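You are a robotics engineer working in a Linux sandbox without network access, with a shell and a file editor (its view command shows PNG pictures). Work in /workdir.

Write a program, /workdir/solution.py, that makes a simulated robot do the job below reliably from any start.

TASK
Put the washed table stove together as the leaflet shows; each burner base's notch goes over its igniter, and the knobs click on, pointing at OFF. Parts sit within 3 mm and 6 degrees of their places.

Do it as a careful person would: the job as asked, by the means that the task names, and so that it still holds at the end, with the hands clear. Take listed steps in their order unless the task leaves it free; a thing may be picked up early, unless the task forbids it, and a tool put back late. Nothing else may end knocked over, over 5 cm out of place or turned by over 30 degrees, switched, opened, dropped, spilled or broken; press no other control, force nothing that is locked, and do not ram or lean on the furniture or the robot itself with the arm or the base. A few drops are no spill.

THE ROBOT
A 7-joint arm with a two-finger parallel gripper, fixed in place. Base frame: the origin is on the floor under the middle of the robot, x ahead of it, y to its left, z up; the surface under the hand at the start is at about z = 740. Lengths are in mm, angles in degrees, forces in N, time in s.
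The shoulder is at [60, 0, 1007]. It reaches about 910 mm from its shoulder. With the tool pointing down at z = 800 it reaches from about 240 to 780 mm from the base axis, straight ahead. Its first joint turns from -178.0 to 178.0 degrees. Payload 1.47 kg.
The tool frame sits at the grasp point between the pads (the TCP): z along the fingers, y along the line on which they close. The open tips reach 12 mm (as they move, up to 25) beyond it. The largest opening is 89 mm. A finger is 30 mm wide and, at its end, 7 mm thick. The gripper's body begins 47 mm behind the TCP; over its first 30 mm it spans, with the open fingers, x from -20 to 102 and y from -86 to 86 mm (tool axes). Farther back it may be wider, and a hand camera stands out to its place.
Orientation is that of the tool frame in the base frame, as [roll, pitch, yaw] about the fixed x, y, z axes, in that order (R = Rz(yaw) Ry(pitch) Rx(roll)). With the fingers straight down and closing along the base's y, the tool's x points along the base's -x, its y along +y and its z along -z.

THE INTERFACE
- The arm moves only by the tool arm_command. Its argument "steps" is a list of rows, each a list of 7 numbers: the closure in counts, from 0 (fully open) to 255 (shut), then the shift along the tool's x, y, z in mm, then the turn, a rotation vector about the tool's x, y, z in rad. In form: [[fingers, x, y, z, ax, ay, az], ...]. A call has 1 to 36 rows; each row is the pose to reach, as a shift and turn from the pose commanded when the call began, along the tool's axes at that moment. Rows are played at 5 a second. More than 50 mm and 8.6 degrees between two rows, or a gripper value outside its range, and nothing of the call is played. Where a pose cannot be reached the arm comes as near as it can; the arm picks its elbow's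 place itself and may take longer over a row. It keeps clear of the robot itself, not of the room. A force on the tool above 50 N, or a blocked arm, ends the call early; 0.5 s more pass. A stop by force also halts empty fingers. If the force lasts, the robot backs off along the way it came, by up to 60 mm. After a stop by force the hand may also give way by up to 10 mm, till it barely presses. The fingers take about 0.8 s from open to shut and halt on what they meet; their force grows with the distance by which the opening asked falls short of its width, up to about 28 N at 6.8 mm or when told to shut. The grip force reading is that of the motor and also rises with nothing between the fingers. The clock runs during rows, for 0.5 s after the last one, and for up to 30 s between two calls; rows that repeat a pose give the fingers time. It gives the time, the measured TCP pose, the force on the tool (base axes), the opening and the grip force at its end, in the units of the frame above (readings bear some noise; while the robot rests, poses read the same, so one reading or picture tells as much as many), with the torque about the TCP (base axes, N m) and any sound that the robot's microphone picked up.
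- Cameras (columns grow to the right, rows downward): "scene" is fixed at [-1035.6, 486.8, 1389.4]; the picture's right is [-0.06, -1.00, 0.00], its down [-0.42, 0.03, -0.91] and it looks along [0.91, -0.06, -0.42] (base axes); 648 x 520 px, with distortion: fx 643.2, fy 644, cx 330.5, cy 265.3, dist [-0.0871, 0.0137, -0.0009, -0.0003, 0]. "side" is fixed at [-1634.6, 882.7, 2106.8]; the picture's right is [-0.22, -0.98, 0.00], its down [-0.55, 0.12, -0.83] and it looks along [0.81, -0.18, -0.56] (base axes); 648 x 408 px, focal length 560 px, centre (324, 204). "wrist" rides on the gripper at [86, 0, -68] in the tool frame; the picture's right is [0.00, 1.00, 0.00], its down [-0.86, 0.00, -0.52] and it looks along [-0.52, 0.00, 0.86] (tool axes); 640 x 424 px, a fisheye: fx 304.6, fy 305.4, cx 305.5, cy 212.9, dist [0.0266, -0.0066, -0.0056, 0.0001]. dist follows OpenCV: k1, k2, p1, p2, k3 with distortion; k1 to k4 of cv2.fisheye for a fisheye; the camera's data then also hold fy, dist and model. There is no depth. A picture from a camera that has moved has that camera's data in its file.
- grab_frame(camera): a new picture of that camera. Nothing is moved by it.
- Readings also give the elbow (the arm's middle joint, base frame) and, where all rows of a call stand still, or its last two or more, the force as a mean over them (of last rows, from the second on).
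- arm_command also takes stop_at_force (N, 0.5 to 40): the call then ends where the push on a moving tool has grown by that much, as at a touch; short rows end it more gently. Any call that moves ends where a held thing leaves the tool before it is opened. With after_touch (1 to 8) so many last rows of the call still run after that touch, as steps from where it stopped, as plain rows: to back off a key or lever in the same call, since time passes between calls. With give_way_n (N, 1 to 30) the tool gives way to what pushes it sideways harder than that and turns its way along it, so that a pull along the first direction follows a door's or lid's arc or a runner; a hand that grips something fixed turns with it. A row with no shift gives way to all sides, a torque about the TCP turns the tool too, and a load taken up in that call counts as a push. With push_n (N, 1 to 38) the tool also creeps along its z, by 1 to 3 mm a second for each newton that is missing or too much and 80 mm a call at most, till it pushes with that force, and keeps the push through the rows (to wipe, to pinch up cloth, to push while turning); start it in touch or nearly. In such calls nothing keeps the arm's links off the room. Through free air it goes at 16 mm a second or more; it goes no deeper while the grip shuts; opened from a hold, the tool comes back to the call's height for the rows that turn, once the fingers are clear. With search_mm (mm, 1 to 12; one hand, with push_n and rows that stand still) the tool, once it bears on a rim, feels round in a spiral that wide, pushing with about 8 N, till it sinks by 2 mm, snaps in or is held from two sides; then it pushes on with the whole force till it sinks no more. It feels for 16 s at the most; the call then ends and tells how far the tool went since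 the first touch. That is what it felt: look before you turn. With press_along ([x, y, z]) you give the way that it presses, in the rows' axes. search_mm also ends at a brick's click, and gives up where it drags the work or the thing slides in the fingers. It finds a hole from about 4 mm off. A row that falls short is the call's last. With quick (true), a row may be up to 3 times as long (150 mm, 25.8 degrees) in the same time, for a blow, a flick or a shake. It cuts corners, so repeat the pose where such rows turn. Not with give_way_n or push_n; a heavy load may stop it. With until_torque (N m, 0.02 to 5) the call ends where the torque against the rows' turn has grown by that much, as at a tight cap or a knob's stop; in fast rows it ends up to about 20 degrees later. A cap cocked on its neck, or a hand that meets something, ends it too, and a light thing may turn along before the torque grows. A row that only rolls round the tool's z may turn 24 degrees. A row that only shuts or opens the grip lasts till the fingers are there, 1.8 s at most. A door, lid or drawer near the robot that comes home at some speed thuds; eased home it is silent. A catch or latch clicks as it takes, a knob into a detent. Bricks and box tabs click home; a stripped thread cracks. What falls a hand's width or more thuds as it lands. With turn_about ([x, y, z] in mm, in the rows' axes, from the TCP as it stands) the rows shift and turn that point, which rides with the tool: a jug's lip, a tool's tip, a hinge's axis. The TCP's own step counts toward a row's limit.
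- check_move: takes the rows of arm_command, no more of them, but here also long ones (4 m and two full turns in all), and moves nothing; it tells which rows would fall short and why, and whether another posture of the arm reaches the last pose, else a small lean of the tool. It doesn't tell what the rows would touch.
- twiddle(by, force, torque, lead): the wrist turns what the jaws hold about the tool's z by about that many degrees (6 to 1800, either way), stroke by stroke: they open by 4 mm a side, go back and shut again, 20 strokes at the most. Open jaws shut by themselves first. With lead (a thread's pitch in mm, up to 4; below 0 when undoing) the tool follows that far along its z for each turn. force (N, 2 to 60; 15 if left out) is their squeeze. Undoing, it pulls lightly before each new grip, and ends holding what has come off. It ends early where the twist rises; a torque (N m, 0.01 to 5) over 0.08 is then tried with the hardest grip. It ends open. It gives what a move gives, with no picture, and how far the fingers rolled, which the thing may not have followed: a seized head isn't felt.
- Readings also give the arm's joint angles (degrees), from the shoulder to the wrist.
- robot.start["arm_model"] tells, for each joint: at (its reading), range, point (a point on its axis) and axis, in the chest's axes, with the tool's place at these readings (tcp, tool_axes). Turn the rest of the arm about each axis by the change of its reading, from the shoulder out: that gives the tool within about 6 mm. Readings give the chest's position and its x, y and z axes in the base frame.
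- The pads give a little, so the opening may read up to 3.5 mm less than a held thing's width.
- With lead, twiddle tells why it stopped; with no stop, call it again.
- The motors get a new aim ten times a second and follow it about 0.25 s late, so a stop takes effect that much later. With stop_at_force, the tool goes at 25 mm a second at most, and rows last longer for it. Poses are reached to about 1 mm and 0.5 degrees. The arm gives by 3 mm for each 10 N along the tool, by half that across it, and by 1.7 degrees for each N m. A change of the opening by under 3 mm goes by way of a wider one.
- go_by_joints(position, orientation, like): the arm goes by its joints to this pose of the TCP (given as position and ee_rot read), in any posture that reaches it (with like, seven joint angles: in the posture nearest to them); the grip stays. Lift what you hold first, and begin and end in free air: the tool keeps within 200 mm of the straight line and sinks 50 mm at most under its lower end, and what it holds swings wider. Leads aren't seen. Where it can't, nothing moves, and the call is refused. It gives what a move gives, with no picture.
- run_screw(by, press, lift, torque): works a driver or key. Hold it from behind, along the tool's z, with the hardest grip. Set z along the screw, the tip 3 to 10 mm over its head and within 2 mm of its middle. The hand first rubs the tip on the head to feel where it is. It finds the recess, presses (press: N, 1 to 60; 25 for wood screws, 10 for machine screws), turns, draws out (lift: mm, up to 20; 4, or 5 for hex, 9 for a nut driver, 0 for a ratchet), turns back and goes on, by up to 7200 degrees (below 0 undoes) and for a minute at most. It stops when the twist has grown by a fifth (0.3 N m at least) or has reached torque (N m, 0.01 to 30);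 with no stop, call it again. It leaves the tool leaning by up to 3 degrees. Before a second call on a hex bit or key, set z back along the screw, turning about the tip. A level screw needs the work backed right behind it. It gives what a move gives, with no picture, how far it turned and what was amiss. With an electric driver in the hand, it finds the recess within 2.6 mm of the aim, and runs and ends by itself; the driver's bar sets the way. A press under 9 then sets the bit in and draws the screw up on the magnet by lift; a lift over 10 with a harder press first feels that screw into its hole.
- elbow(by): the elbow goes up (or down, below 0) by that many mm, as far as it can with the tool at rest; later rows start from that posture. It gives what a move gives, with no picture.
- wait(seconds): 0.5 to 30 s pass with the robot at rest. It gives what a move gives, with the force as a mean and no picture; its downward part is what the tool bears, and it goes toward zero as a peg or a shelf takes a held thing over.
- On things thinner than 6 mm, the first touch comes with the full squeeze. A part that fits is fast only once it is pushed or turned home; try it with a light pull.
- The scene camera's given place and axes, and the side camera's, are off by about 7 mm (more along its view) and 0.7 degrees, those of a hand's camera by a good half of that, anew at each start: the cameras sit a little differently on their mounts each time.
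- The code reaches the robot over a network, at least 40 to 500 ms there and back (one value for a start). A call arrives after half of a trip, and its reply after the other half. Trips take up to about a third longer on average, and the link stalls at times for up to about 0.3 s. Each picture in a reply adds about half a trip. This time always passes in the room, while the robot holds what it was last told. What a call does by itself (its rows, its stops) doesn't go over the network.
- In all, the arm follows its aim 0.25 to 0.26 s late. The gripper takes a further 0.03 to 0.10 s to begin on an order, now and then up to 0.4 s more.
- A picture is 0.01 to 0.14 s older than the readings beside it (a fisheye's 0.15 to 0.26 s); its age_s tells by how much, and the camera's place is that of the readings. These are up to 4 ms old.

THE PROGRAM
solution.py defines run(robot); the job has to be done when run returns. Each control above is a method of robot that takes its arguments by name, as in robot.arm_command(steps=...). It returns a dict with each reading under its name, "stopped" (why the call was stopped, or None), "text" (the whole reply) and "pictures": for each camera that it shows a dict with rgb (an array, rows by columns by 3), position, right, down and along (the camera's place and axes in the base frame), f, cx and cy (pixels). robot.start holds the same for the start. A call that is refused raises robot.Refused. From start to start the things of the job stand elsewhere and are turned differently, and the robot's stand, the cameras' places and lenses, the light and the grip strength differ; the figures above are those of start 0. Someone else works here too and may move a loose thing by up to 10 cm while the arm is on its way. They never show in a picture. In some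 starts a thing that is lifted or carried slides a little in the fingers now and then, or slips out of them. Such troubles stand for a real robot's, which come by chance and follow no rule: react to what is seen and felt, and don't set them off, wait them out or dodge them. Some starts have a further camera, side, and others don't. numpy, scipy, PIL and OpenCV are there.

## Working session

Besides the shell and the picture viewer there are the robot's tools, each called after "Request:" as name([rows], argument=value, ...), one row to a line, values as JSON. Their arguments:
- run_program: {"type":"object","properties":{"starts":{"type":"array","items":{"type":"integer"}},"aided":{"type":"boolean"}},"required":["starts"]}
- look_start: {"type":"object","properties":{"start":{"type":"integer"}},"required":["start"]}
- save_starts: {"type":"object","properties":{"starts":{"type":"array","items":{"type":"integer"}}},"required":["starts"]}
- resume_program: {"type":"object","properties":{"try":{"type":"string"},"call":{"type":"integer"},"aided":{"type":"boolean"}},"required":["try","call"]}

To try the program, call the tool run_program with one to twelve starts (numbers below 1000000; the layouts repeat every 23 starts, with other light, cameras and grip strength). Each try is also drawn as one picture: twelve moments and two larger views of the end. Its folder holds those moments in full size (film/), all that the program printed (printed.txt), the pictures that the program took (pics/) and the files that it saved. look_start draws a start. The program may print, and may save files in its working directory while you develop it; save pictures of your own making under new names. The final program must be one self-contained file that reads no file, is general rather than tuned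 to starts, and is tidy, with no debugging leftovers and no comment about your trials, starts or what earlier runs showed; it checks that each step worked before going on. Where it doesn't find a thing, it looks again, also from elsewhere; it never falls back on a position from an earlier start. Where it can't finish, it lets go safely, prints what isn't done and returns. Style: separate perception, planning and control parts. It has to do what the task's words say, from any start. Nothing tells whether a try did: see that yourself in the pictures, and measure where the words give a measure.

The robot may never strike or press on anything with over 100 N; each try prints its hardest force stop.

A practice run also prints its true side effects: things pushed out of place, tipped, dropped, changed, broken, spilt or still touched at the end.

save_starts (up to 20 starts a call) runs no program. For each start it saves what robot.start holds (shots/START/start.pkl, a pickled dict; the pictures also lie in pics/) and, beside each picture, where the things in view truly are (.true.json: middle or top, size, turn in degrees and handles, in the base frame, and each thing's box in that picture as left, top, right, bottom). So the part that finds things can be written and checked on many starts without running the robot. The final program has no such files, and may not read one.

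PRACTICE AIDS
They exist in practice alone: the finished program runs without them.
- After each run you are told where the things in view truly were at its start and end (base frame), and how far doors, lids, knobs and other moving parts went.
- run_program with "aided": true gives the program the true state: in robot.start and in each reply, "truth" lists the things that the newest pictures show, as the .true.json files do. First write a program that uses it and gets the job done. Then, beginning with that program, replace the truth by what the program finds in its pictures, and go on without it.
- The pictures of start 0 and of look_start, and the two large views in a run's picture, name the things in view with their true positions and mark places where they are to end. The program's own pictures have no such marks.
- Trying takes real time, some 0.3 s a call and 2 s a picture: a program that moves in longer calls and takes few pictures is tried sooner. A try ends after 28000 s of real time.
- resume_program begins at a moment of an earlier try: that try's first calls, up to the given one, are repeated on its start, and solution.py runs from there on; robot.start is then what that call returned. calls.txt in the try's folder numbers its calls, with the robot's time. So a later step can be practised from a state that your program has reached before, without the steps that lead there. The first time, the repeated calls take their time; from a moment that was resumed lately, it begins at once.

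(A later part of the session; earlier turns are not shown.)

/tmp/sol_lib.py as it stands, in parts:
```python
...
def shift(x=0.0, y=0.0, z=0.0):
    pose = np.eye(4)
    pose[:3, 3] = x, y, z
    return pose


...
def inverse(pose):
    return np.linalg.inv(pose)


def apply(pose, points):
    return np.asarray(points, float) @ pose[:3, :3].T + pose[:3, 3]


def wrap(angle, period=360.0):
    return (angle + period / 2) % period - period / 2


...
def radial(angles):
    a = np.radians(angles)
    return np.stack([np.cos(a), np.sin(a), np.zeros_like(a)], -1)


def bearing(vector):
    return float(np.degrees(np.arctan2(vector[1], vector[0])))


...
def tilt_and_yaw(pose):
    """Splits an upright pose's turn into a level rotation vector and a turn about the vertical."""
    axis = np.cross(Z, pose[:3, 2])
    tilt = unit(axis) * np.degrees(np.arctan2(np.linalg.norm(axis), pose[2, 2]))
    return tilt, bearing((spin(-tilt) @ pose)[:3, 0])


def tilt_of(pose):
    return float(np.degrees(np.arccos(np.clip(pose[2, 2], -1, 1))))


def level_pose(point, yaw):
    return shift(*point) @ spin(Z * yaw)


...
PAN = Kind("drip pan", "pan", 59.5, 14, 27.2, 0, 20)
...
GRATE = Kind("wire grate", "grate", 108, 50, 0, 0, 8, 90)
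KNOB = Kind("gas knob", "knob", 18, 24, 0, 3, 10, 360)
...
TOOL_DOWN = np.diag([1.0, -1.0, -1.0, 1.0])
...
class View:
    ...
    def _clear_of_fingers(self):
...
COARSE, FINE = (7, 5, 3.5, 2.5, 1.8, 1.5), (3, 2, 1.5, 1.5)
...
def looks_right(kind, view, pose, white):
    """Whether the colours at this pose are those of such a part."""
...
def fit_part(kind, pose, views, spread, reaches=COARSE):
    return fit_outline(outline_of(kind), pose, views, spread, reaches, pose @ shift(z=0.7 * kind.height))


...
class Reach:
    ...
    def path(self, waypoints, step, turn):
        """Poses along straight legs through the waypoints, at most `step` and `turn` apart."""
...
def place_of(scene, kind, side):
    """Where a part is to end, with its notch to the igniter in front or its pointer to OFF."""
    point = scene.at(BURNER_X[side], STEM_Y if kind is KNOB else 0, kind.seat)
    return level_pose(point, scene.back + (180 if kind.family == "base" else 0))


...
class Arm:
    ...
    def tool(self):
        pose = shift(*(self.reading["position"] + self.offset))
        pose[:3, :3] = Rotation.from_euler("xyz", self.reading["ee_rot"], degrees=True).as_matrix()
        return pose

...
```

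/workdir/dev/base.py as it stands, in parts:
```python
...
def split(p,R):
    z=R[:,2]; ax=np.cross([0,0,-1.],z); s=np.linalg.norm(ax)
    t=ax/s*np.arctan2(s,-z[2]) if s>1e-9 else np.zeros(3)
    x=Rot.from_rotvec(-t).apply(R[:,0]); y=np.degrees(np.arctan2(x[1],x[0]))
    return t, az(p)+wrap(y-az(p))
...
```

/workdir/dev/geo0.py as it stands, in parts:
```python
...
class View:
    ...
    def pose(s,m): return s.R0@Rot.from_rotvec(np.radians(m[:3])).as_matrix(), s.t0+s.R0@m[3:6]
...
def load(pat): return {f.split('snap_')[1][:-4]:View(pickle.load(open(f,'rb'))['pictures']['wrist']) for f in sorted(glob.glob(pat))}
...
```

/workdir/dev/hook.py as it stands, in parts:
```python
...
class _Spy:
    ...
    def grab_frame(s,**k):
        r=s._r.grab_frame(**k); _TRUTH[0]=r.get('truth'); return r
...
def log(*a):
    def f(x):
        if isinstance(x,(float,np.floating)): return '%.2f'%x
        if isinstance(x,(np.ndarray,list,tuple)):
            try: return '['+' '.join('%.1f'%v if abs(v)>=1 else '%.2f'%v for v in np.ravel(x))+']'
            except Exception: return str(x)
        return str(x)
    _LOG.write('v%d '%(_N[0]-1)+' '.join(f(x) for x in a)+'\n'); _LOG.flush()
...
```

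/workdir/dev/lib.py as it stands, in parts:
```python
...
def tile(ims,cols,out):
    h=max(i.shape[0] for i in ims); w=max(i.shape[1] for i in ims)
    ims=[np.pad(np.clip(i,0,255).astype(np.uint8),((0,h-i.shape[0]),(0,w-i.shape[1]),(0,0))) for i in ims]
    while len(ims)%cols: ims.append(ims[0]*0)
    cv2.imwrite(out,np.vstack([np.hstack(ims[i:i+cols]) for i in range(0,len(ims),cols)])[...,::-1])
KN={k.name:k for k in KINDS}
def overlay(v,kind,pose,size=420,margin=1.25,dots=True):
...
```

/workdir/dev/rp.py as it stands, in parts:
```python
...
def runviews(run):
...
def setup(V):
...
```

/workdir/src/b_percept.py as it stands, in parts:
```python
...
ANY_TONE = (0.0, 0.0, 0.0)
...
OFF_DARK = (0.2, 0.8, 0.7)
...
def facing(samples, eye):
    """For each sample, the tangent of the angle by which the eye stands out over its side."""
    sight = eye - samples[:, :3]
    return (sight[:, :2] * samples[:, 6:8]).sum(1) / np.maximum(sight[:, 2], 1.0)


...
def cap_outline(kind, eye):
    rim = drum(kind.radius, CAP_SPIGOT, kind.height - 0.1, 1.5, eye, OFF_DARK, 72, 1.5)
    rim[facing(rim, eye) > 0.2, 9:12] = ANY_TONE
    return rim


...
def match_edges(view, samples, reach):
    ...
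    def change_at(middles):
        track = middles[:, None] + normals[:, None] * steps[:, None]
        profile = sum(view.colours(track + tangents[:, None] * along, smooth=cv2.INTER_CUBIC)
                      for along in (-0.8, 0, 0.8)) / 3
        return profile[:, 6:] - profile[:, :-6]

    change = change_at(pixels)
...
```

```bash
cd /workdir/dev && cat > t41.py <<'E'
from rp import *
V=runviews('032_start307'); sc,rest=setup(V)
print(sc.stove[:3,3],sc.back)
seat=place_of(sc,KNOB,0); ims=[]
for n in sorted(V):
    v=V[n]
    if 270<n<305:
        loc=apply(inverse(seat),v.tool[:3,3]); 
        print(n,loc.round(1), 'tool yaw rel',round(wrap(tilt_and_yaw(v.tool@TOOL_DOWN)[1]-sc.back),1),'tilt',round(tilt_of(v.tool@TOOL_DOWN),1))
E
python3 t41.py; sed -n 236,258p ../runs/032_start307/calls.txt | tr '\n' ';'
```

```text
[ 443.96 -416.75  806.15] -45.032195603437465
272 [  69.1 -240.1   91.5] tool yaw rel 46.5 tilt 21.0
274 [  70.9 -227.2  142.2] tool yaw rel 33.1 tilt 20.1
278 [-27.3 138.3  -0. ] tool yaw rel 124.1 tilt 19.8
280 [-58.  185.8   6.1] tool yaw rel 119.4 tilt 0.5
284 [-59.2 184.8 -35.6] tool yaw rel 119.4 tilt 0.0
288 [-0.4  0.6 51.2] tool yaw rel -79.3 tilt 0.5
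295 [ 0.2  2.4 70. ] tool yaw rel -84.2 tilt 0.1
297 [-48.1  34.3  58.1] tool yaw rel -35.4 tilt 19.7
299 [-17.3  11.3  66.8] tool yaw rel -35.5 tilt 0.3
301 [ 44.2 -99.5 114.4] tool yaw rel -2.5 tilt 0.5
303 [ -65.8 -347.4    2.6] tool yaw rel 14.7 tilt 19.9
236 451.2 s arm_command;237 451.4 s grab_frame;238 458.4 s arm_command;239 460.1 s elbow;240 460.3 s grab_frame;241 464.8 s arm_command;242 464.9 s grab_frame;243 466.4 s arm_command;244 468.9 s arm_command;245 470.4 s arm_command;246 470.6 s grab_frame;247 471.9 s arm_command;248 477.6 s arm_command;249 479.6 s arm_command;250 479.9 s grab_frame;251 481.0 s arm_command;252 484.4 s arm_command;253 486.2 s arm_command;254 487.8 s arm_command;255 489.7 s arm_command;256 489.9 s grab_frame;257 492.5 s arm_command;258 492.7 s grab_frame;
```

```bash
cd /workdir/dev && cat > t41.py <<'E'
from rp import *
V=runviews('032_start307'); sc,rest=setup(V)
seat=place_of(sc,KNOB,0); ims=[]
loose=level_pose((518,-88,748),65)
for n,p0 in ((278,loose),(280,loose),(284,loose),(288,None),(295,seat),(299,seat)):
    v=V[n]
    if n in (284,288):
        v.opening=12; v.clear=v._clear_of_fingers()
    if p0 is None:
        p0=V[288].tool@hold
    f=fit_part(KNOB,p0,[v],(3,3,3,4,4,8))
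    if n==284: hold=inverse(v.tool)@f.pose
    print(n,f.pose[:3,3],'yaw',round(tilt_and_yaw(f.pose)[1],1),'rel seat',round(wrap(tilt_and_yaw(f.pose)[1]-tilt_and_yaw(seat)[1]),1),'tilt %.1f'%tilt_of(f.pose),'sup %.2f'%f.support,'in tool',(inverse(v.tool)@f.pose)[:3,3],round(bearing((inverse(v.tool)@f.pose)[:3,0]),1))
    ims.append(overlay(v,KNOB,f.pose,400,1.7))
tile(ims,3,'/workdir/pics/show.png')
E
python3 t41.py
```

```text
278 [518.31 -90.06 748.83] yaw 67.3 rel seat 112.3 tilt 3.2 sup 0.54 in tool [32.85  0.27 75.89] 12.5
280 [518.02 -89.8  748.58] yaw 65.8 rel seat 110.9 tilt 0.6 sup 0.46 in tool [ 0.2  -1.07 66.71] 8.5
284 [517.48 -90.04 748.2 ] yaw 60.7 rel seat 105.8 tilt 0.7 sup 0.34 in tool [ 0.03  0.04 25.33] 13.6
288 [ 426.12 -264.4   834.98] yaw -136.8 rel seat -91.8 tilt 3.0 sup 0.42 in tool [ 3.37  0.76 25.39] 12.5
295 [ 428.45 -262.35  809.65] yaw -39.4 rel seat 5.7 tilt 1.7 sup 1.00 in tool [ 1.33  0.69 69.47] -89.9
299 [ 428.11 -262.04  808.72] yaw -38.8 rel seat 6.2 tilt 0.6 sup 0.99 in tool [20.25 -0.77 67.14] -41.7
```

View /workdir/pics/show.png

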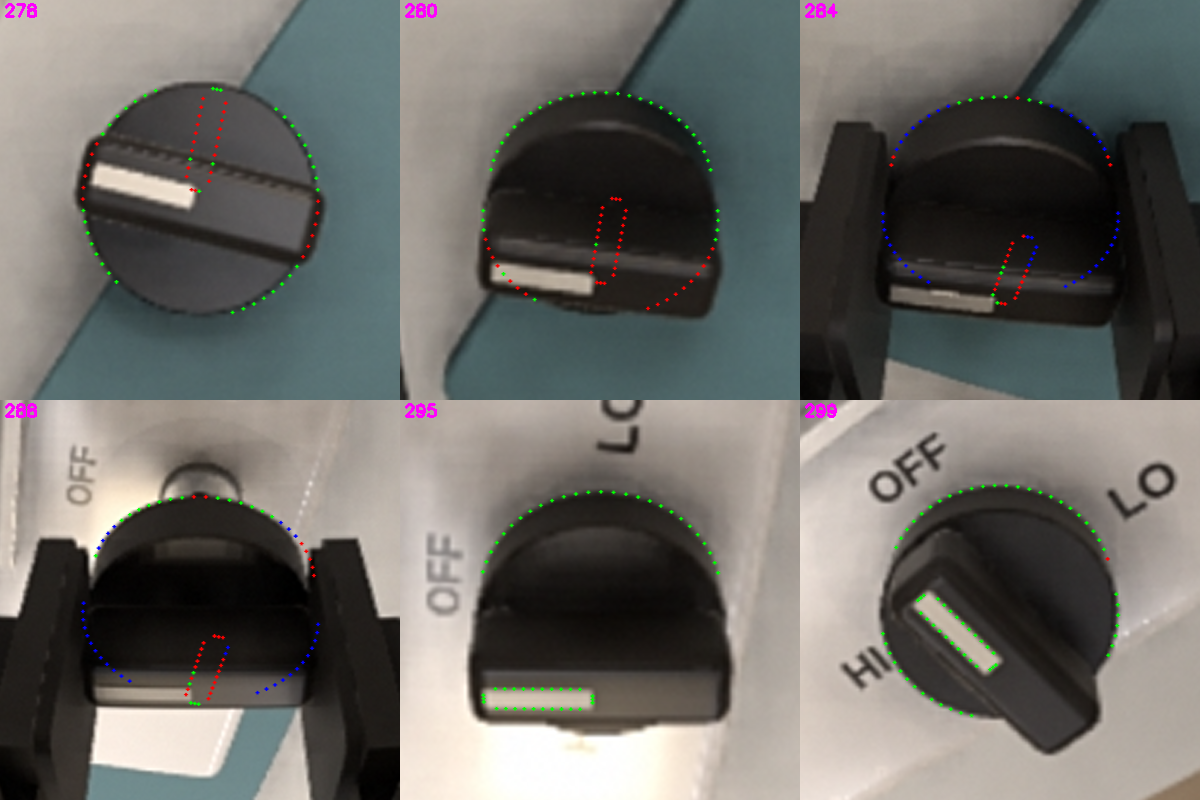

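```bash
cd /workdir && sed -n '/^class Grasp/,$p' src/c_plan.py | grep -v '^$' | head -250
```

```text
class Grasp:
    hand: np.ndarray    # the tool's pose in the part's frame
    width: float        # of the part between the pads
    play: float         # how much wider the fingers come and go
    cost: float
    @property
    def opening(self):
        return self.width + self.play
def pad_on(point, yaw, lean, roll, width, depth, along=0.0):
    """The tool pose that has a point between the pads, `depth` from their ends."""
    return tool_pose(point, yaw, lean, roll) @ shift(x=-along, z=depth - tip_reach(width))
def upright_grasps(width, low, high, yaws, plays, leans=(0, 10, -10, 20, -20, 28)):
    """Grasps on two opposite sides of a part, with the pads reaching from its height `low` up."""
    for yaw, lean, play in itertools.product(yaws, leans, plays):
        along, slant = -np.clip(lean / 3, -6, 6), np.radians(abs(lean))
        depth = ((high - low) / 2 - (15 - abs(along)) * np.sin(slant)) / np.cos(slant)
        hand = pad_on(Z * (low + high) / 2, yaw, lean, 0, width, depth, along)
        yield Grasp(hand, width, play, 0.08 * abs(lean) + 0.1 * (plays[0] - play))
def grasps_for(kind):
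    yaws = np.arange(0, 360, 10.0)
    if kind is PAN:
        pinches = list(upright_grasps(5, PAN_LIP, kind.height, (90, -90), (10,), (0, 8, -8)))
        return [Grasp(spin(Z * yaw) @ shift(PAN_PINCH) @ pinch.hand, pinch.width, pinch.play, 3 * pinch.cost)
                for yaw in yaws for pinch in pinches]
    if kind is GRATE:
        return [Grasp(pad_on(radial(yaw) * 52 + PRONG_HEIGHT * Z, yaw + turn, lean, roll, 2 * WIRE, 20), 2 * WIRE, 16,
                      0.06 * np.hypot(lean, roll) + (turn == 0))
                for yaw, turn, lean, roll in itertools.product((45, 135, 225, 315), (180, 0), *[(0, 10, -10, 20, -20)] * 2)]
    low, high = {"base": (2, BASE_BODY), "ring": (2, kind.height), "cap": (4, kind.height),
                 "knob": (1.5, KNOB_SKIRT)}[kind.family]
    grasps = list(upright_grasps(2 * kind.radius, low, high, yaws, (14, 8)))
    if kind.family == "base":
        for grasp in grasps:
            grasp.cost += 2 * grasp.hand[0, 1] ** 4
    if kind is KNOB:
        grasps += upright_grasps(2 * KNOB_BAR[0], KNOB_SKIRT + 1.2, kind.height, (90, -90), (14, 8))
        for grasp in grasps:
            grasp.cost += 2.5
        grasps += upright_grasps(2 * KNOB_BAR[1], KNOB_SKIRT + 1.2, kind.height, (0, 180), (14, 8))
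    return grasps
def place_of(scene, kind, side):
    """Where a part is to end, with its notch to the igniter in front or its pointer to OFF."""
    point = scene.at(BURNER_X[side], STEM_Y if kind is KNOB else 0, kind.seat)
    return level_pose(point, scene.back + (180 if kind.family == "base" else 0))
def seat_of(scene, kind, side):
    """That place, shifted onto the middle of the part below if that is what takes it."""
    place = place_of(scene, kind, side)
    below = scene.fitted({"ring": "base", "cap": "ring"}.get(kind.family), side)
    return moved_to(place, (*below.middle[:2], place[2, 3])) if below else place
def raised(pose, height):
    return shift(z=height) @ pose
def backed(tool, distance):
    return tool @ shift(z=-distance)
class Planner:
    """Chooses grasps, views and paths."""
    APPROACH, EASY_REACH = 40.0, 480.0
    def __init__(self, reach, scene):
        self.reach, self.scene = reach, scene
        self.tried = []     # tool poses of earlier grasps; a second attempt avoids them
    def _hand_cost(self, room, tool, grasp, rise):
        """How awkward it is to have the hand there, and to get to it; infinite if it can't be."""
        wind = abs(self.reach.wind(tool))
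        if wind > 160 or min(room.gap(tool, grasp.width), room.gap(tool, grasp.opening)) < 0.3:
            return np.inf
        gap = min(room.side_gap(backed(tool, back), grasp.opening) for back in (0, 15, self.APPROACH))
        if gap < 1 or not self.reach.reaches(tool, backed(tool, self.APPROACH), raised(tool, rise)):
            return np.inf
        margin = min(room.leaflet_gap(pose, grasp.opening) for pose in (tool, backed(tool, self.APPROACH)))
        return 0.6 * max(0, 9 - gap) + 0.4 * max(0, 15 - margin) + (wind / 120) ** 2
    def landing(self, kind, seat, grasp, hand, room):
        """The cheapest of the seat's equal turns for a part that is held so, and its cost."""
        seats = [seat @ spin(Z * turn) for turn in np.arange(0, 360, kind.period or 15)]
        best = np.inf, None
        for pose in sorted(seats, key=lambda pose: abs(self.reach.wind(pose @ hand))):
            if (self.reach.wind(pose @ hand) / 120) ** 2 < best[0] - 0.05:
                best = min(best, (self._hand_cost(room, pose @ hand, grasp, 60), pose), key=lambda pair: pair[0])
        return best
    def grasp(self, part, seat):
        """The best grasp with which a part can be both taken and set on its seat, or None."""
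        room = Room(self.scene, without=part)
        rise = max(30.0, self.scene.top + 20 - part.pose[2, 3])
        def least(grasp):
            return grasp.cost + (self.reach.wind(part.pose @ grasp.hand) / 120) ** 2
        best = np.inf, None
        for grasp in sorted(grasps_for(part.kind), key=least):
            if least(grasp) >= best[0]:
                break
            tool = part.pose @ grasp.hand
            cost = grasp.cost + self._hand_cost(room, tool, grasp, rise)
            cost += 1.5 * self.scene.hides(part.pose[:3, 3], apply(tool, CAMERA_PLACE))
            cost += 3 * sum(apart(tool, other) < 12 and tool[:3, 0] @ other[:3, 0] > 0.9 for other in self.tried)
            if cost < best[0] - 0.05:
                cost += self.landing(part.kind, seat, grasp, grasp.hand, room)[0]
                best = min(best, (cost, grasp), key=lambda pair: pair[0])
        return best[1]
    def perches(self, azimuth):
        """Poses high above the table: where the upper arm is upright and can roll on the spot, and farther out."""
        return [tool_pose((*(self.reach.shoulder + distance * radial(azimuth))[:2], self.scene.table + 360), azimuth)
                for distance in (self.EASY_REACH, self.EASY_REACH + 100)]
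    def viewpoint(self, target, distance, choices):
        """The first of the (yaw, lean, aim) choices that is in reach and clear, or None."""
        room = Room(self.scene)
        for extra, (yaw, lean, aim) in itertools.product((0, 35, 70), choices):
            pose = view_pose(target, distance + extra, yaw, lean, aim)
            gap = min(room.gap(pose, FULL_OPENING), room.leaflet_gap(pose, FULL_OPENING))
            if gap >= 12 and self.reach.reaches(pose):
                return pose
        return None
    def overhead(self, target, distance, yaw=None, aslant=False):
        """A view of the target from as nearly above as the arm allows, or else from one side."""
        out = self.reach.azimuth(target)
        wanted = out if yaw is None else yaw
        yaws = sorted(out + np.array([0, 45, -45, 90, -90, 135, -135]), key=lambda y: abs(wrap(y - wanted)))
        slants = ((0, 3), (10, 0)) if aslant else ((20, 11), (8, 16), (0, 14), (30, 10), (-15, 0))
        return self.viewpoint(target, distance, [(y, lean, aim) for lean, aim in slants for y in yaws])
    def _climb(self, pose, z):
        """Waypoints up to the height z: straight above the pose, then toward easy reach if they must."""
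        top = raised(pose, max(0.0, z - pose[2, 3]))
        if z <= pose[2, 3] or self.reach.reaches(top):
            return [top]
        out = (pose[:3, 3] - self.reach.shoulder) * (1, 1, 0)
        easier = shift(*(unit(out) * np.sign(self.EASY_REACH - np.linalg.norm(out)) * 12))
        poses = [pose]
        while pose[2, 3] < z - 0.1:
            pose = raised(pose, min(20.0, z - pose[2, 3]))
            for _ in range(8):
                if self.reach.reaches(pose):
                    break
                pose = easier @ pose
            poses = poses + [pose] if apart(pose, poses[0]) > 1 else [pose]
        return poses
    def route(self, start, goal, opening, load=None):
        """Waypoints from start to goal, straight or up, across and down, as low as leaves a safe gap.
        `load` is the part in the fingers and its pose in the tool's frame."""
        room = Room(self.scene, load[0] if load else None)
        def gap(pose):
            margin = room.leaflet_gap(pose, opening)
            hand = min(room.gap(pose, opening), max(margin, 4 + 0.02 * margin))
            return min(hand, room.load_gap(load[0].kind, pose @ load[1])) if load else hand
        def inward(pose):
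            x, y, _ = apply(inverse(self.scene.stove), pose[:3, 3])
            return moved_to(pose, (*self.scene.at(x, np.clip(y, -60, 0))[:2], pose[2, 3]))
        def ways():
            yield [start, goal]
            lowest, highest = sorted((start[2, 3], goal[2, 3]))
            for z in np.r_[np.arange(lowest + 20, highest, 20), highest + np.array([0, 25, 50, 80, 120])]:
                up, down = self._climb(start, z), self._climb(goal, z)[::-1]
                yield up + down
                yield up + [inward(up[-1]), inward(down[0])] + down
        best = 2.0, None
        for way in ways():
            poses = [way[0]] + self.reach.path(way, 20, 12)
            least = np.inf
            for pose in poses:
                least = min(least, gap(pose))
                if least <= best[0]:
                    break
            if least > best[0] and self.reach.reaches(*(pose for pose in poses[::3] + way if not np.allclose(pose, start))):
                best = least, way + [goal]
                if least >= 14:
                    break
        if best[1] is None:
            return None
        return [pose for before, pose in zip([start] + best[1], best[1]) if not np.allclose(before, pose)] or [goal]
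```

```bash
cd /workdir && cat > solution.py <<'E'
import numpy as np
def run(robot):
    def show(tag, r): print(tag, r['position'], r['ee_rot'], 'F', r['wrist_force'], 'T', r['torque'], 'w', r['grip_width'], r.get('stopped'), r.get('heard'))
    show('start', robot.start)
    c = 125
    r = robot.arm_command(steps=[[c,1,0.5,z,0,0,0] for z in (10,20,28,34,38,41,41)], stop_at_force=6); show('down', r)
    r = robot.arm_command(steps=[[255,0,0,0,0,0,0]]*3); show('shut', r)
    for k in range(4):
        r = robot.arm_command(steps=[[255,0,0,0,0,0,np.radians(a)] for a in (0.5,1,1.5,1.5,1.5)], until_torque=0.15); show('turn', r)
        if r['stopped']: break
    r = robot.arm_command(steps=[[c,0,0,0,0,0,0]]*3); show('open', r)
    r = robot.arm_command(steps=[[c,0,0,-z,0,0,0] for z in (10,20,30,40,40)]); show('up', r)
    robot.grab_frame(camera='wrist')
E
```

```text
(no output)
```

Request:
resume_program(try="032_start307", call=256)

```text
start 307: the program ran to its end; ended at 495 s after 6 calls; force stops 0; side effects: none; picture: runs/033_start307/film.png
truly, at the start (base frame, mm): table stove middle [431.0, -403.0, 783.0], turned -135.0 degrees; drip pan middle [658.0, -1.0, 755.0], turned -12.0 degrees; large burner base middle [579.0, -184.0, 756.0], turned -160.0 degrees; large flame ring middle [399.0, -184.0, 746.0], turned 108.0 degrees; large burner cap middle [699.0, -304.0, 755.0], turned -135.0 degrees; wire grate middle [764.0, -171.0, 773.0], turned -135.0 degrees; drip pan middle [51.0, -613.0, 755.0], turned 8.0 degrees; small burner base middle [213.0, -551.0, 756.0], turned -110.0 degrees; small flame ring middle [273.0, -611.0, 754.0], turned -135.0 degrees; small burner cap middle [332.0, -670.0, 755.0], turned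 -135.0 degrees; wire grate middle [203.0, -825.0, 770.0], turned -6.0 degrees; gas knob middle [518.0, -88.0, 760.0], turned 65.0 degrees; gas knob middle [187.0, -489.0, 760.0], turned -133.0 degrees; large burner board middle [679.0, -149.0, 744.0], turned -135.0 degrees
truly, at the end (base frame, mm): table stove middle [431.0, -403.0, 783.0], turned -135.0 degrees; drip pan middle [513.0, -347.0, 813.0], turned -41.0 degrees; large burner base middle [513.0, -346.0, 820.0], turned -135.0 degrees; large flame ring middle [514.0, -347.0, 829.0], turned 133.0 degrees; large burner cap middle [514.0, -346.0, 836.0], turned -151.0 degrees; wire grate middle [514.0, -347.0, 831.0], turned -135.0 degrees; drip pan middle [374.0, -484.0, 813.0], turned 38.0 degrees; small burner base middle [375.0, -485.0, 820.0], turned -137.0 degrees; small flame ring middle [375.0, -485.0, 829.0], turned -66.0 degrees; small burner cap middle [375.0, -485.0, 836.0], turned -105.0 degrees; wire grate middle [375.0, -485.0, 831.0], turned 44.0 degrees; gas knob middle [428.0, -262.0, 821.0], turned -130.0 degrees; gas knob middle [187.0, -489.0, 760.0], turned -133.0 degrees; large burner board middle [679.0, -149.0, 744.0], turned -135.0 degrees; table stove leaflet middle [654.0, -617.0, 873.0], turned -127.0 degrees
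start [430.7, -260.8, 880.4] [179.8, -1.1, -129.5] F [-0.2, 0.9, 0.3] T [-0.04, 0.0, -0.03] w 50.1 None None
down [427.5, -262.5, 838.5] [179.8, -1.1, -129.5] F [0.6, 0.0, -0.3] T [0.02, 0.03, -0.05] w 44.8 None None
shut [427.8, -262.6, 838.8] [179.8, -1.1, -129.5] F [0.5, -0.9, 0.8] T [0.0, 0.0, -0.02] w 34.7 None None
turn [427.8, -262.6, 838.8] [179.8, -1.1, -129.6] F [0.3, -0.3, 0.5] T [-0.03, -0.01, -0.01] w 34.7 stopped in row 3: the torque grew by the amount asked; the commanded pose is now the measured one None
open [427.8, -262.6, 838.8] [179.8, -1.1, -129.6] F [-0.2, 0.1, -0.4] T [-0.01, -0.01, 0.01] w 45.6 None None
up [428.7, -262.9, 878.7] [179.8, -1.0, -129.6] F [-0.4, 0.3, -0.4] T [0.01, -0.01, 0.0] w 45.6 None None
```

```bash
cd /workdir && cp dev/solution_v2.py solution.py && md5sum solution.py
```

```text
a92274d9e610d8e10e67143bb0f4fdfe  solution.py
```

```bash
cd /workdir/dev && nproc && python3 - <<'E'
import pickle,glob,os
L=pickle.load(open('layouts.pkl','rb')); print(type(L),len(L)); k=list(L)[0] if isinstance(L,dict) else 0; print(k,str(L[k])[:700])
runs=sorted(glob.glob('/workdir/runs/*'))
print([os.path.basename(r) for r in runs if not os.path.exists(r+'/log.txt')])
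print(len([r for r in runs if os.path.exists(r+'/cal.pkl')]))
E
cat hook.py | head -50
```

```text
2
<class 'dict'> 23
3 {('table stove', (289.0, 461.0, 783.0)): {'name': 'table stove', 'centre': [289.0, 461.0, 783.0], 'size': [400.0, 253.0, 86.0], 'yaw': -44.0, 'tilt': 0, 'foot_top_z': [740.0, 826.0]}, ('drip pan', (-91.0, 670.0, 755.0)): {'name': 'drip pan', 'centre': [-91.0, 670.0, 755.0], 'size': [119.0, 116.0, 14.0], 'yaw': -102.0, 'tilt': 0, 'foot_top_z': [748.0, 762.0], 'box': [325, 382, 419, 450]}, ('large burner base', (78.0, 614.0, 756.0)): {'name': 'large burner base', 'centre': [78.0, 614.0, 756.0], 'size': [57.0, 57.0, 17.0], 'yaw': -70.0, 'tilt': 0, 'foot_top_z': [748.0, 765.0], 'box': [309, 331, 345, 357]}, ('large flame ring', (139.0, 675.0, 754.0)): {'name': 'large flame ring', 'centre': [139.
['002_start1', '004_start10', '005_start10', '006_start10', '007_start10', '008_start0', '008_start2', '008_start8', '008_start9', '009_start27', '009_start30', '009_start34', '009_start36', '009_start37', '009_start38', '009_start43', '009_start45', '026_start115', '026_start116', '026_start117', '026_start118', '026_start119', '026_start120', '026_start121', '026_start122', '026_start123', '026_start124', '026_start125', '026_start126', '027_start127', '027_start128', '027_start129', '027_start130', '027_start131', '027_start132', '027_start133', '027_start134', '027_start135', '027_start136', '027_start137', '031_start299', '031_start300', '031_start301', '031_start302', '031_start303', '031_start304', '031_start305', '031_start306', '031_start314', '031_start318', '031_start319', '031_start321', '032_start307', '032_start308', '032_start309', '032_start310', '032_start311', '032_start312', '032_start313', '032_start315', '032_start316', '032_start317', '032_start320',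 '033_start307']
12

import pickle as _pk, time as _tm
np.set_printoptions(suppress=True,linewidth=200,precision=2)
_N=[0]; _TRUTH=[None]
def dev_save(v,pic):
    v.n=_N[0]; _pk.dump(dict(pic=pic,tool=v.tool,reading=v.reading,opening=v.opening,mount=v.mount.copy(),truth=_TRUTH[0]),open('v%03d.pkl'%_N[0],'wb')); _N[0]+=1; return v
class _Spy:
    def __init__(s,r): s._r=r
    def __getattr__(s,k): return getattr(s._r,k)
    def grab_frame(s,**k):
        r=s._r.grab_frame(**k); _TRUTH[0]=r.get('truth'); return r
_oinit=Arm.__init__
Arm.__init__=lambda s,r:_oinit(s,_Spy(r))
_LOG=open('log.txt','w')
def log(*a):
    def f(x):
        if isinstance(x,(float,np.floating)): return '%.2f'%x
        if isinstance(x,(np.ndarray,list,tuple)):
            try: return '['+' '.join('%.1f'%v if abs(v)>=1 else '%.2f'%v for v in np.ravel(x))+']'
            except Exception: return str(x)
        return str(x)
    _LOG.write('v%d '%(_N[0]-1)+' '.join(f(x) for x in a)+'\n'); _LOG.flush()
def dev_err(p):
    c=[t for t in _TRUTH[0] or [] if t['name']==p.kind.name]
    if not c: return 't%.1f'%tilt_of(p.pose)
    t=min(c,key=lambda t:np.linalg.norm(p.middle-t['centre'])); d=p.middle-t['centre']
    dy=wrap(tilt_and_yaw(p.pose)[1]-t['yaw']+{'base':90,'knob':-90}.get(p.kind.family,0),p.kind.period or 1e-3)
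    return 'err(%.1f %.1f %.1f y%.0f t%.1f/%d)'%(*d,dy,tilt_of(p.pose),t['tilt'])
def dev_rel(tool,hand,fit):
    a=inverse(hand); b=inverse(tool)@fit.pose
    return 'rel(%.2f %.2f %.2f | %.1f %.1f %.1f s%.2f v%.2f)'%(*(b[:3,3]-a[:3,3]),*turn_vector(b@inverse(a)),fit.support,fit.seen)
def dev_sound(arm):
    r=arm.reading; return str({k:v for k,v in r.items() if k=='heard' and not k.startswith(('stopped','joints allow')) and k not in ('mean force','time_s','position','ee_rot','wrist_force','torque','grip_width','grasp_force','joint angles','elbow','chest position','chest axes','text','pictures','truth') and v})
_CALLS=open('texts.txt','w')
_oplay=Arm._play
def _dplay(self,poses,**o):
    _oplay(self,poses,**o); r=self.reading
    _CALLS.write('v%d rows %d %s | %s\n'%(_N[0]-1,len(poses),o,' | '.join(l for l in r['text'].split('\n') if not l.startswith(('chest','joints allow','elbow','truth')))[:1100])); _CALLS.flush()
Arm._play=_dplay
_FITS=[]
def _rec(name):
    f=globals()[name]
    def g(*a,**k):
        r=f(*a,**k)
        import sys as _s
        if _s._getframe(1).f_code.co_name not in ('spot_parts',):
            vs=a[2] if name=='fit_part' else [a[1]]
            _FITS.append((name,a[0].name,[v.n for v in vs],a[1] if name=='fit_part' else a[2],r.pose)); _pk.dump(_FITS,open('fits.pkl','wb'))
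        return r
    globals()[name]=g
```

```bash
cd /workdir/dev && cat > t42.py <<'E'
# dataset of close views of loose parts from the unaided runs
from rp import *
from multiprocessing import Pool
L=pickle.load(open('layouts.pkl','rb'))
def work(run):
    name=os.path.basename(run); start=int(name.split('start')[1])
    V=runviews(name); sc,rest=setup(V); out=[]
    for t in L[start%23].values():
        kind=KN.get(t['name'])
        if kind is None or t['tilt']>2: continue
        c=np.array(t['centre']); pose=level_pose((c[0],c[1],t['foot_top_z'][0]),t['yaw']+{'base':-90,'knob':90}.get(kind.family,0))
        for n in rest:
            v=V[n]; loc=apply(inverse(v.tool),c)
            if kind is GRATE: ok=np.linalg.norm(v.eye-c)<260 and np.linalg.norm(v.tool[:2,3]-c[:2])<90 and loc[2]>20
            elif kind is PAN: ok=np.linalg.norm(v.eye-c)<220 and np.linalg.norm(v.tool[:2,3]-c[:2])<90 and loc[2]>40
            else: ok=np.linalg.norm(v.eye-c)<200 and abs(loc[1])<15 and -10<loc[0]<60 and loc[2]>40
            if ok and looks_right(kind,v,pose,sc.white):
                v.image=v.image.astype(np.uint8) if False else v.image
                out.append((name,n,kind.name,pose))
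    keep={n:V[n] for _,n,_,_ in out}
    for v in keep.values(): v.image=v.image.astype(np.uint8)
    pickle.dump((sc,keep,out),open(f'/tmp/ds_{name}.pkl','wb')); return name,len(out)
if __name__=='__main__':
    runs=[r for p in ('026','027','031','032') for r in sorted(glob.glob(f'/workdir/runs/{p}_*'))]
    print(sum(n for _,n in Pool(2).map(work,runs)))
E
time python3 t42.py
cat > t43.py <<'E'
from lib import *
import sys
from multiprocessing import Pool
FAM=sys.argv[1].split(',')
def work(f):
    sc,V,items=pickle.load(open(f,'rb')); R=[]
    for v in V.values(): v.image=v.image.astype(np.float32)
    rng=np.random.default_rng(0)
    for name,n,kn,pose in items:
        kind=KN[kn]
        if kind.family not in FAM: continue
        start=shift(*rng.normal(0,1.0,2))@pose
        fit=fit_part(kind,start,[V[n]],(3,3,0.05,0.05,0.05,3 if kind.period else 0.01),COARSE)
        wrong=fit_part(kind,shift(*(1.0*kind.radius*radial(rng.uniform(0,360)))[:2])@pose,[V[n]],(1.5,1.5,0.05,0.05,0.05,3 if kind.period else 0.01),FINE)
        R.append((name,n,kind.family,fit.support,*(fit.pose[:2,3]-pose[:2,3]),wrap(tilt_and_yaw(fit.pose)[1]-tilt_and_yaw(pose)[1]),wrong.support))
    return R
if __name__=='__main__':
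    R=sum(Pool(2).map(work,sorted(glob.glob('/tmp/ds_*.pkl'))),[])
    pickle.dump(R,open('/tmp/res_%s.pkl'%sys.argv[2],'wb'))
    for fam in FAM:
        A=np.array([r[3:] for r in R if r[2]==fam]); e=np.hypot(A[:,1],A[:,2])
        print(fam,len(A),'support min/1/5/25/50',np.percentile(A[:,0],(0,1,5,25,50)),'err 50/90/99',np.percentile(e,(50,90,99)),'wrong 50/95/max',np.percentile(A[:,4],(50,95,100)))
        print('   worst',[(r[0][4:],r[1],round(float(r[3]),2)) for r in sorted((r for r in R if r[2]==fam),key=lambda r:r[3])[:9]])
E
time python3 t43.py cap,knob,ring,base,pan,grate old
```

```text
1042
cap 190 support min/1/5/25/50 [0.15 0.43 0.61 0.82 0.92] err 50/90/99 [1.15 1.73 2.95] wrong 50/95/max [0.04 0.12 0.22]
   worst [('start311', 219, 0.15), ('start315', 344, 0.39), ('start315', 201, 0.43), ('start315', 196, 0.44), ('start315', 342, 0.44), ('start123', 213, 0.53), ('start317', 177, 0.54), ('start312', 200, 0.56), ('start123', 208, 0.57)]
knob 142 support min/1/5/25/50 [0.72 0.78 0.87 0.94 0.98] err 50/90/99 [1.25 1.7  2.1 ] wrong 50/95/max [0.11 0.21 0.29]
   worst [('start123', 302, 0.72), ('start128', 277, 0.75), ('start305', 283, 0.82), ('start315', 210, 0.82), ('start304', 279, 0.83), ('start124', 275, 0.85), ('start315', 299, 0.86), ('start311', 306, 0.86), ('start123', 279, 0.89)]
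ring 182 support min/1/5/25/50 [0.81 0.84 0.86 0.93 0.99] err 50/90/99 [1.12 1.65 3.85] wrong 50/95/max [0.05 0.1  0.14]
   worst [('start115', 152, 0.81), ('start308', 174, 0.84), ('start126', 153, 0.84), ('start316', 157, 0.84), ('start300', 169, 0.84), ('start311', 156, 0.84), ('start321', 179, 0.84), ('start119', 155, 0.85), ('start124', 153, 0.86)]
base 188 support min/1/5/25/50 [0.48 0.82 0.87 0.93 1.  ] err 50/90/99 [1.22 1.77 2.55] wrong 50/95/max [0.12 0.22 0.34]
   worst [('start314', 109, 0.48), ('start312', 93, 0.78), ('start130', 97, 0.83), ('start124', 90, 0.84), ('start133', 91, 0.84), ('start134', 95, 0.84), ('start315', 91, 0.84), ('start122', 88, 0.85), ('start314', 114, 0.86)]
pan 172 support min/1/5/25/50 [0.13 0.62 0.85 0.89 0.95] err 50/90/99 [1.18 1.58 2.33] wrong 50/95/max [0.07 0.15 0.2 ]
   worst [('start308', 81, 0.13), ('start308', 84, 0.21), ('start306', 40, 0.79), ('start318', 41, 0.79), ('start308', 39, 0.81), ('start124', 39, 0.84), ('start317', 39, 0.84), ('start320', 38, 0.84), ('start123', 39, 0.85)]
grate 168 support min/1/5/25/50 [0.58 0.66 0.71 0.8  0.91] err 50/90/99 [1.17 1.74 2.55] wrong 50/95/max [0.05 0.13 0.23]
   worst [('start115', 238, 0.58), ('start132', 245, 0.63), ('start126', 248, 0.67), ('start128', 222, 0.68), ('start312', 224, 0.68), ('start132', 224, 0.68), ('start310', 268, 0.69), ('start127', 217, 0.71), ('start130', 237, 0.71)]
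real	1m0.369s
user	1m14.783s
sys	0m31.966s

real	0m19.996s
user	0m35.502s
sys	0m2.163s
```

```bash
cd /workdir && mkdir -p src_bak_0245 && cp src/*.py src_bak_0245/ && cd dev && cat sub.py | head -20; 
try() { cp ../src_bak_0245/b_percept.py ../src/b_percept.py; python3 - "$1" "$2" <<'E'
import sys
s=open('/workdir/src/b_percept.py').read()
tone,lift=sys.argv[1],sys.argv[2]
s=s.replace("kind.height - 0.1, 1.5, eye, OFF_DARK, 72, 1.5)","kind.height - 0.1, 1.5, eye, %s, 72, 1.5)"%tone)
if lift!='0':
    s=s.replace("        return profile[:, 6:] - profile[:, :-6]\n","        light = np.maximum(profile[:, 6:] + profile[:, :-6], 0).mean(2, keepdims=True) / 2\n        return (profile[:, 6:] - profile[:, :-6]) * np.clip(np.sqrt(90 / (light + 1)), 1, %s)\n"%lift)
open('/workdir/src/b_percept.py','w').write(s)
E
echo "== $1 $2"; python3 t43.py $3 x; }
try "(-0.9, 1.4, 1.2)" 0 cap; try "(-1.6, 2.0, 1.3)" 0 cap; try OFF_DARK 1.8 cap,knob,grate; try "(-0.9, 1.4, 1.2)" 1.8 cap;  try "(-1.6, 2.0, 1.3)" 1.8 cap; cp ../src_bak_0245/b_percept.py ../src/b_percept.py
```

```text
def sub(p, pairs):
    p='/workdir/src/'+p; s=open(p).read()
    for a,b in pairs:
        assert s.count(a)==1,(p,a,s.count(a))
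        s=s.replace(a,b)
    open(p,'w').write(s)
== (-0.9, 1.4, 1.2) 0
cap 190 support min/1/5/25/50 [0.03 0.49 0.7  0.85 0.94] err 50/90/99 [1.15 1.73 2.32] wrong 50/95/max [0.04 0.15 0.28]
   worst [('start311', 217, 0.03), ('start311', 219, 0.14), ('start315', 196, 0.53), ('start315', 201, 0.53), ('start315', 344, 0.53), ('start317', 177, 0.54), ('start123', 208, 0.65), ('start312', 200, 0.65), ('start123', 213, 0.67)]
== (-1.6, 2.0, 1.3) 0
cap 190 support min/1/5/25/50 [0.06 0.5  0.7  0.85 0.96] err 50/90/99 [1.16 1.73 2.76] wrong 50/95/max [0.04 0.17 0.25]
   worst [('start311', 217, 0.06), ('start311', 219, 0.14), ('start317', 177, 0.54), ('start315', 196, 0.57), ('start315', 201, 0.57), ('start315', 344, 0.62), ('start312', 200, 0.65), ('start123', 208, 0.67), ('start123', 213, 0.67)]
== OFF_DARK 1.8
cap 190 support min/1/5/25/50 [0.18 0.56 0.71 0.85 0.92] err 50/90/99 [1.15 1.75 2.82] wrong 50/95/max [0.04 0.18 0.24]
   worst [('start311', 219, 0.18), ('start315', 344, 0.49), ('start317', 177, 0.57), ('start123', 208, 0.6), ('start123', 213, 0.61), ('start315', 196, 0.62), ('start315', 201, 0.62), ('start307', 217, 0.64), ('start315', 342, 0.65)]
knob 142 support min/1/5/25/50 [0.64 0.68 0.78 0.93 0.96] err 50/90/99 [1.26 1.73 2.15] wrong 50/95/max [0.12 0.23 0.34]
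   worst [('start128', 277, 0.64), ('start312', 282, 0.65), ('start123', 302, 0.72), ('start315', 301, 0.72), ('start315', 213, 0.74), ('start133', 303, 0.75), ('start317', 283, 0.75), ('start318', 284, 0.78), ('start115', 256, 0.78)]
grate 168 support min/1/5/25/50 [0.34 0.43 0.72 0.81 0.91] err 50/90/99 [1.17 1.77 2.21] wrong 50/95/max [0.04 0.12 0.19]
   worst [('start128', 222, 0.34), ('start320', 222, 0.42), ('start117', 225, 0.43), ('start132', 245, 0.67), ('start312', 224, 0.69), ('start132', 224, 0.69), ('start115', 238, 0.7), ('start116', 219, 0.71), ('start316', 246, 0.72)]
== (-0.9, 1.4, 1.2) 1.8
cap 190 support min/1/5/25/50 [0.04 0.53 0.75 0.86 0.95] err 50/90/99 [1.16 1.7  2.4 ] wrong 50/95/max [0.06 0.21 0.29]
   worst [('start311', 217, 0.04), ('start311', 219, 0.17), ('start317', 177, 0.57), ('start315', 344, 0.64), ('start315', 201, 0.69), ('start123', 208, 0.72), ('start130', 205, 0.72), ('start307', 217, 0.72), ('start123', 213, 0.74)]
== (-1.6, 2.0, 1.3) 1.8
cap 190 support min/1/5/25/50 [0.06 0.54 0.78 0.88 0.96] err 50/90/99 [1.17 1.7  2.79] wrong 50/95/max [0.06 0.24 0.31]
   worst [('start311', 217, 0.06), ('start311', 219, 0.17), ('start317', 177, 0.58), ('start123', 208, 0.74), ('start123', 213, 0.74), ('start315', 201, 0.74), ('start315', 344, 0.75), ('start306', 217, 0.76), ('start315', 196, 0.76)]
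```

```bash
cd /workdir/dev && sed -i 's/if kind.family not in FAM: continue/if kind.family not in FAM or (name.endswith("311") and n in (217,219)): continue/' t43.py
try() { cp ../src_bak_0245/b_percept.py ../src/b_percept.py; python3 - "$1" "$2" <<'E'
import sys
s=open('/workdir/src/b_percept.py').read()
tone,near=sys.argv[1],sys.argv[2]
s=s.replace("kind.height - 0.1, 1.5, eye, OFF_DARK, 72, 1.5)","kind.height - 0.1, 1.5, eye, %s, 72, 1.5)"%tone)
s=s.replace("rim[facing(rim, eye) > 0.2, 9:12] = ANY_TONE","rim[facing(rim, eye) > %s, 9:12] = ANY_TONE"%near)
open('/workdir/src/b_percept.py','w').write(s)
E
echo "== $1 $2"; python3 t43.py $3 x; }
try "(-1.4, 2.1, 1.7)" 0.2 cap; try "(-2.2, 2.8, 2.0)" 0.2 cap; try "(-3, 3.2, 2.0)" 0.2 cap; try "(-2.2, 2.8, 2.0)" 9 cap; try "(-3, 3.2, 2.0)" 9 cap;  cp ../src_bak_0245/b_percept.py ../src/b_percept.py
```

```text
== (-1.4, 2.1, 1.7) 0.2
cap 188 support min/1/5/25/50 [0.54 0.57 0.71 0.86 0.96] err 50/90/99 [1.15 1.72 2.33] wrong 50/95/max [0.07 0.22 0.33]
   worst [('start317', 177, 0.54), ('start315', 196, 0.56), ('start315', 201, 0.57), ('start315', 344, 0.64), ('start123', 208, 0.65), ('start312', 200, 0.65), ('start123', 213, 0.68), ('start136', 215, 0.69), ('start122', 195, 0.71)]
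== (-2.2, 2.8, 2.0) 0.2
cap 188 support min/1/5/25/50 [0.54 0.58 0.71 0.86 0.96] err 50/90/99 [1.14 1.72 2.34] wrong 50/95/max [0.08 0.25 0.36]
   worst [('start317', 177, 0.54), ('start315', 196, 0.58), ('start315', 201, 0.58), ('start312', 200, 0.65), ('start123', 213, 0.67), ('start123', 208, 0.68), ('start315', 344, 0.68), ('start136', 215, 0.69), ('start122', 195, 0.71)]
== (-3, 3.2, 2.0) 0.2
cap 188 support min/1/5/25/50 [0.54 0.61 0.71 0.87 0.97] err 50/90/99 [1.15 1.71 2.34] wrong 50/95/max [0.07 0.25 0.32]
   worst [('start317', 177, 0.54), ('start315', 196, 0.6), ('start315', 201, 0.61), ('start123', 213, 0.68), ('start312', 200, 0.68), ('start123', 208, 0.69), ('start136', 215, 0.69), ('start315', 344, 0.69), ('start122', 195, 0.71)]
== (-2.2, 2.8, 2.0) 9
cap 188 support min/1/5/25/50 [0.51 0.57 0.64 0.79 0.96] err 50/90/99 [1.15 1.74 2.38] wrong 50/95/max [0.08 0.26 0.35]
   worst [('start115', 192, 0.51), ('start317', 177, 0.56), ('start315', 196, 0.57), ('start315', 201, 0.58), ('start120', 212, 0.6), ('start128', 197, 0.61), ('start304', 198, 0.61), ('start136', 215, 0.62), ('start312', 200, 0.62)]
== (-3, 3.2, 2.0) 9
cap 188 support min/1/5/25/50 [0.51 0.59 0.65 0.81 0.97] err 50/90/99 [1.15 1.72 2.38] wrong 50/95/max [0.07 0.24 0.33]
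   worst [('start115', 192, 0.51), ('start317', 177, 0.54), ('start120', 212, 0.6), ('start304', 198, 0.6), ('start315', 196, 0.6), ('start315', 201, 0.61), ('start128', 197, 0.62), ('start136', 215, 0.62), ('start316', 198, 0.64)]
```

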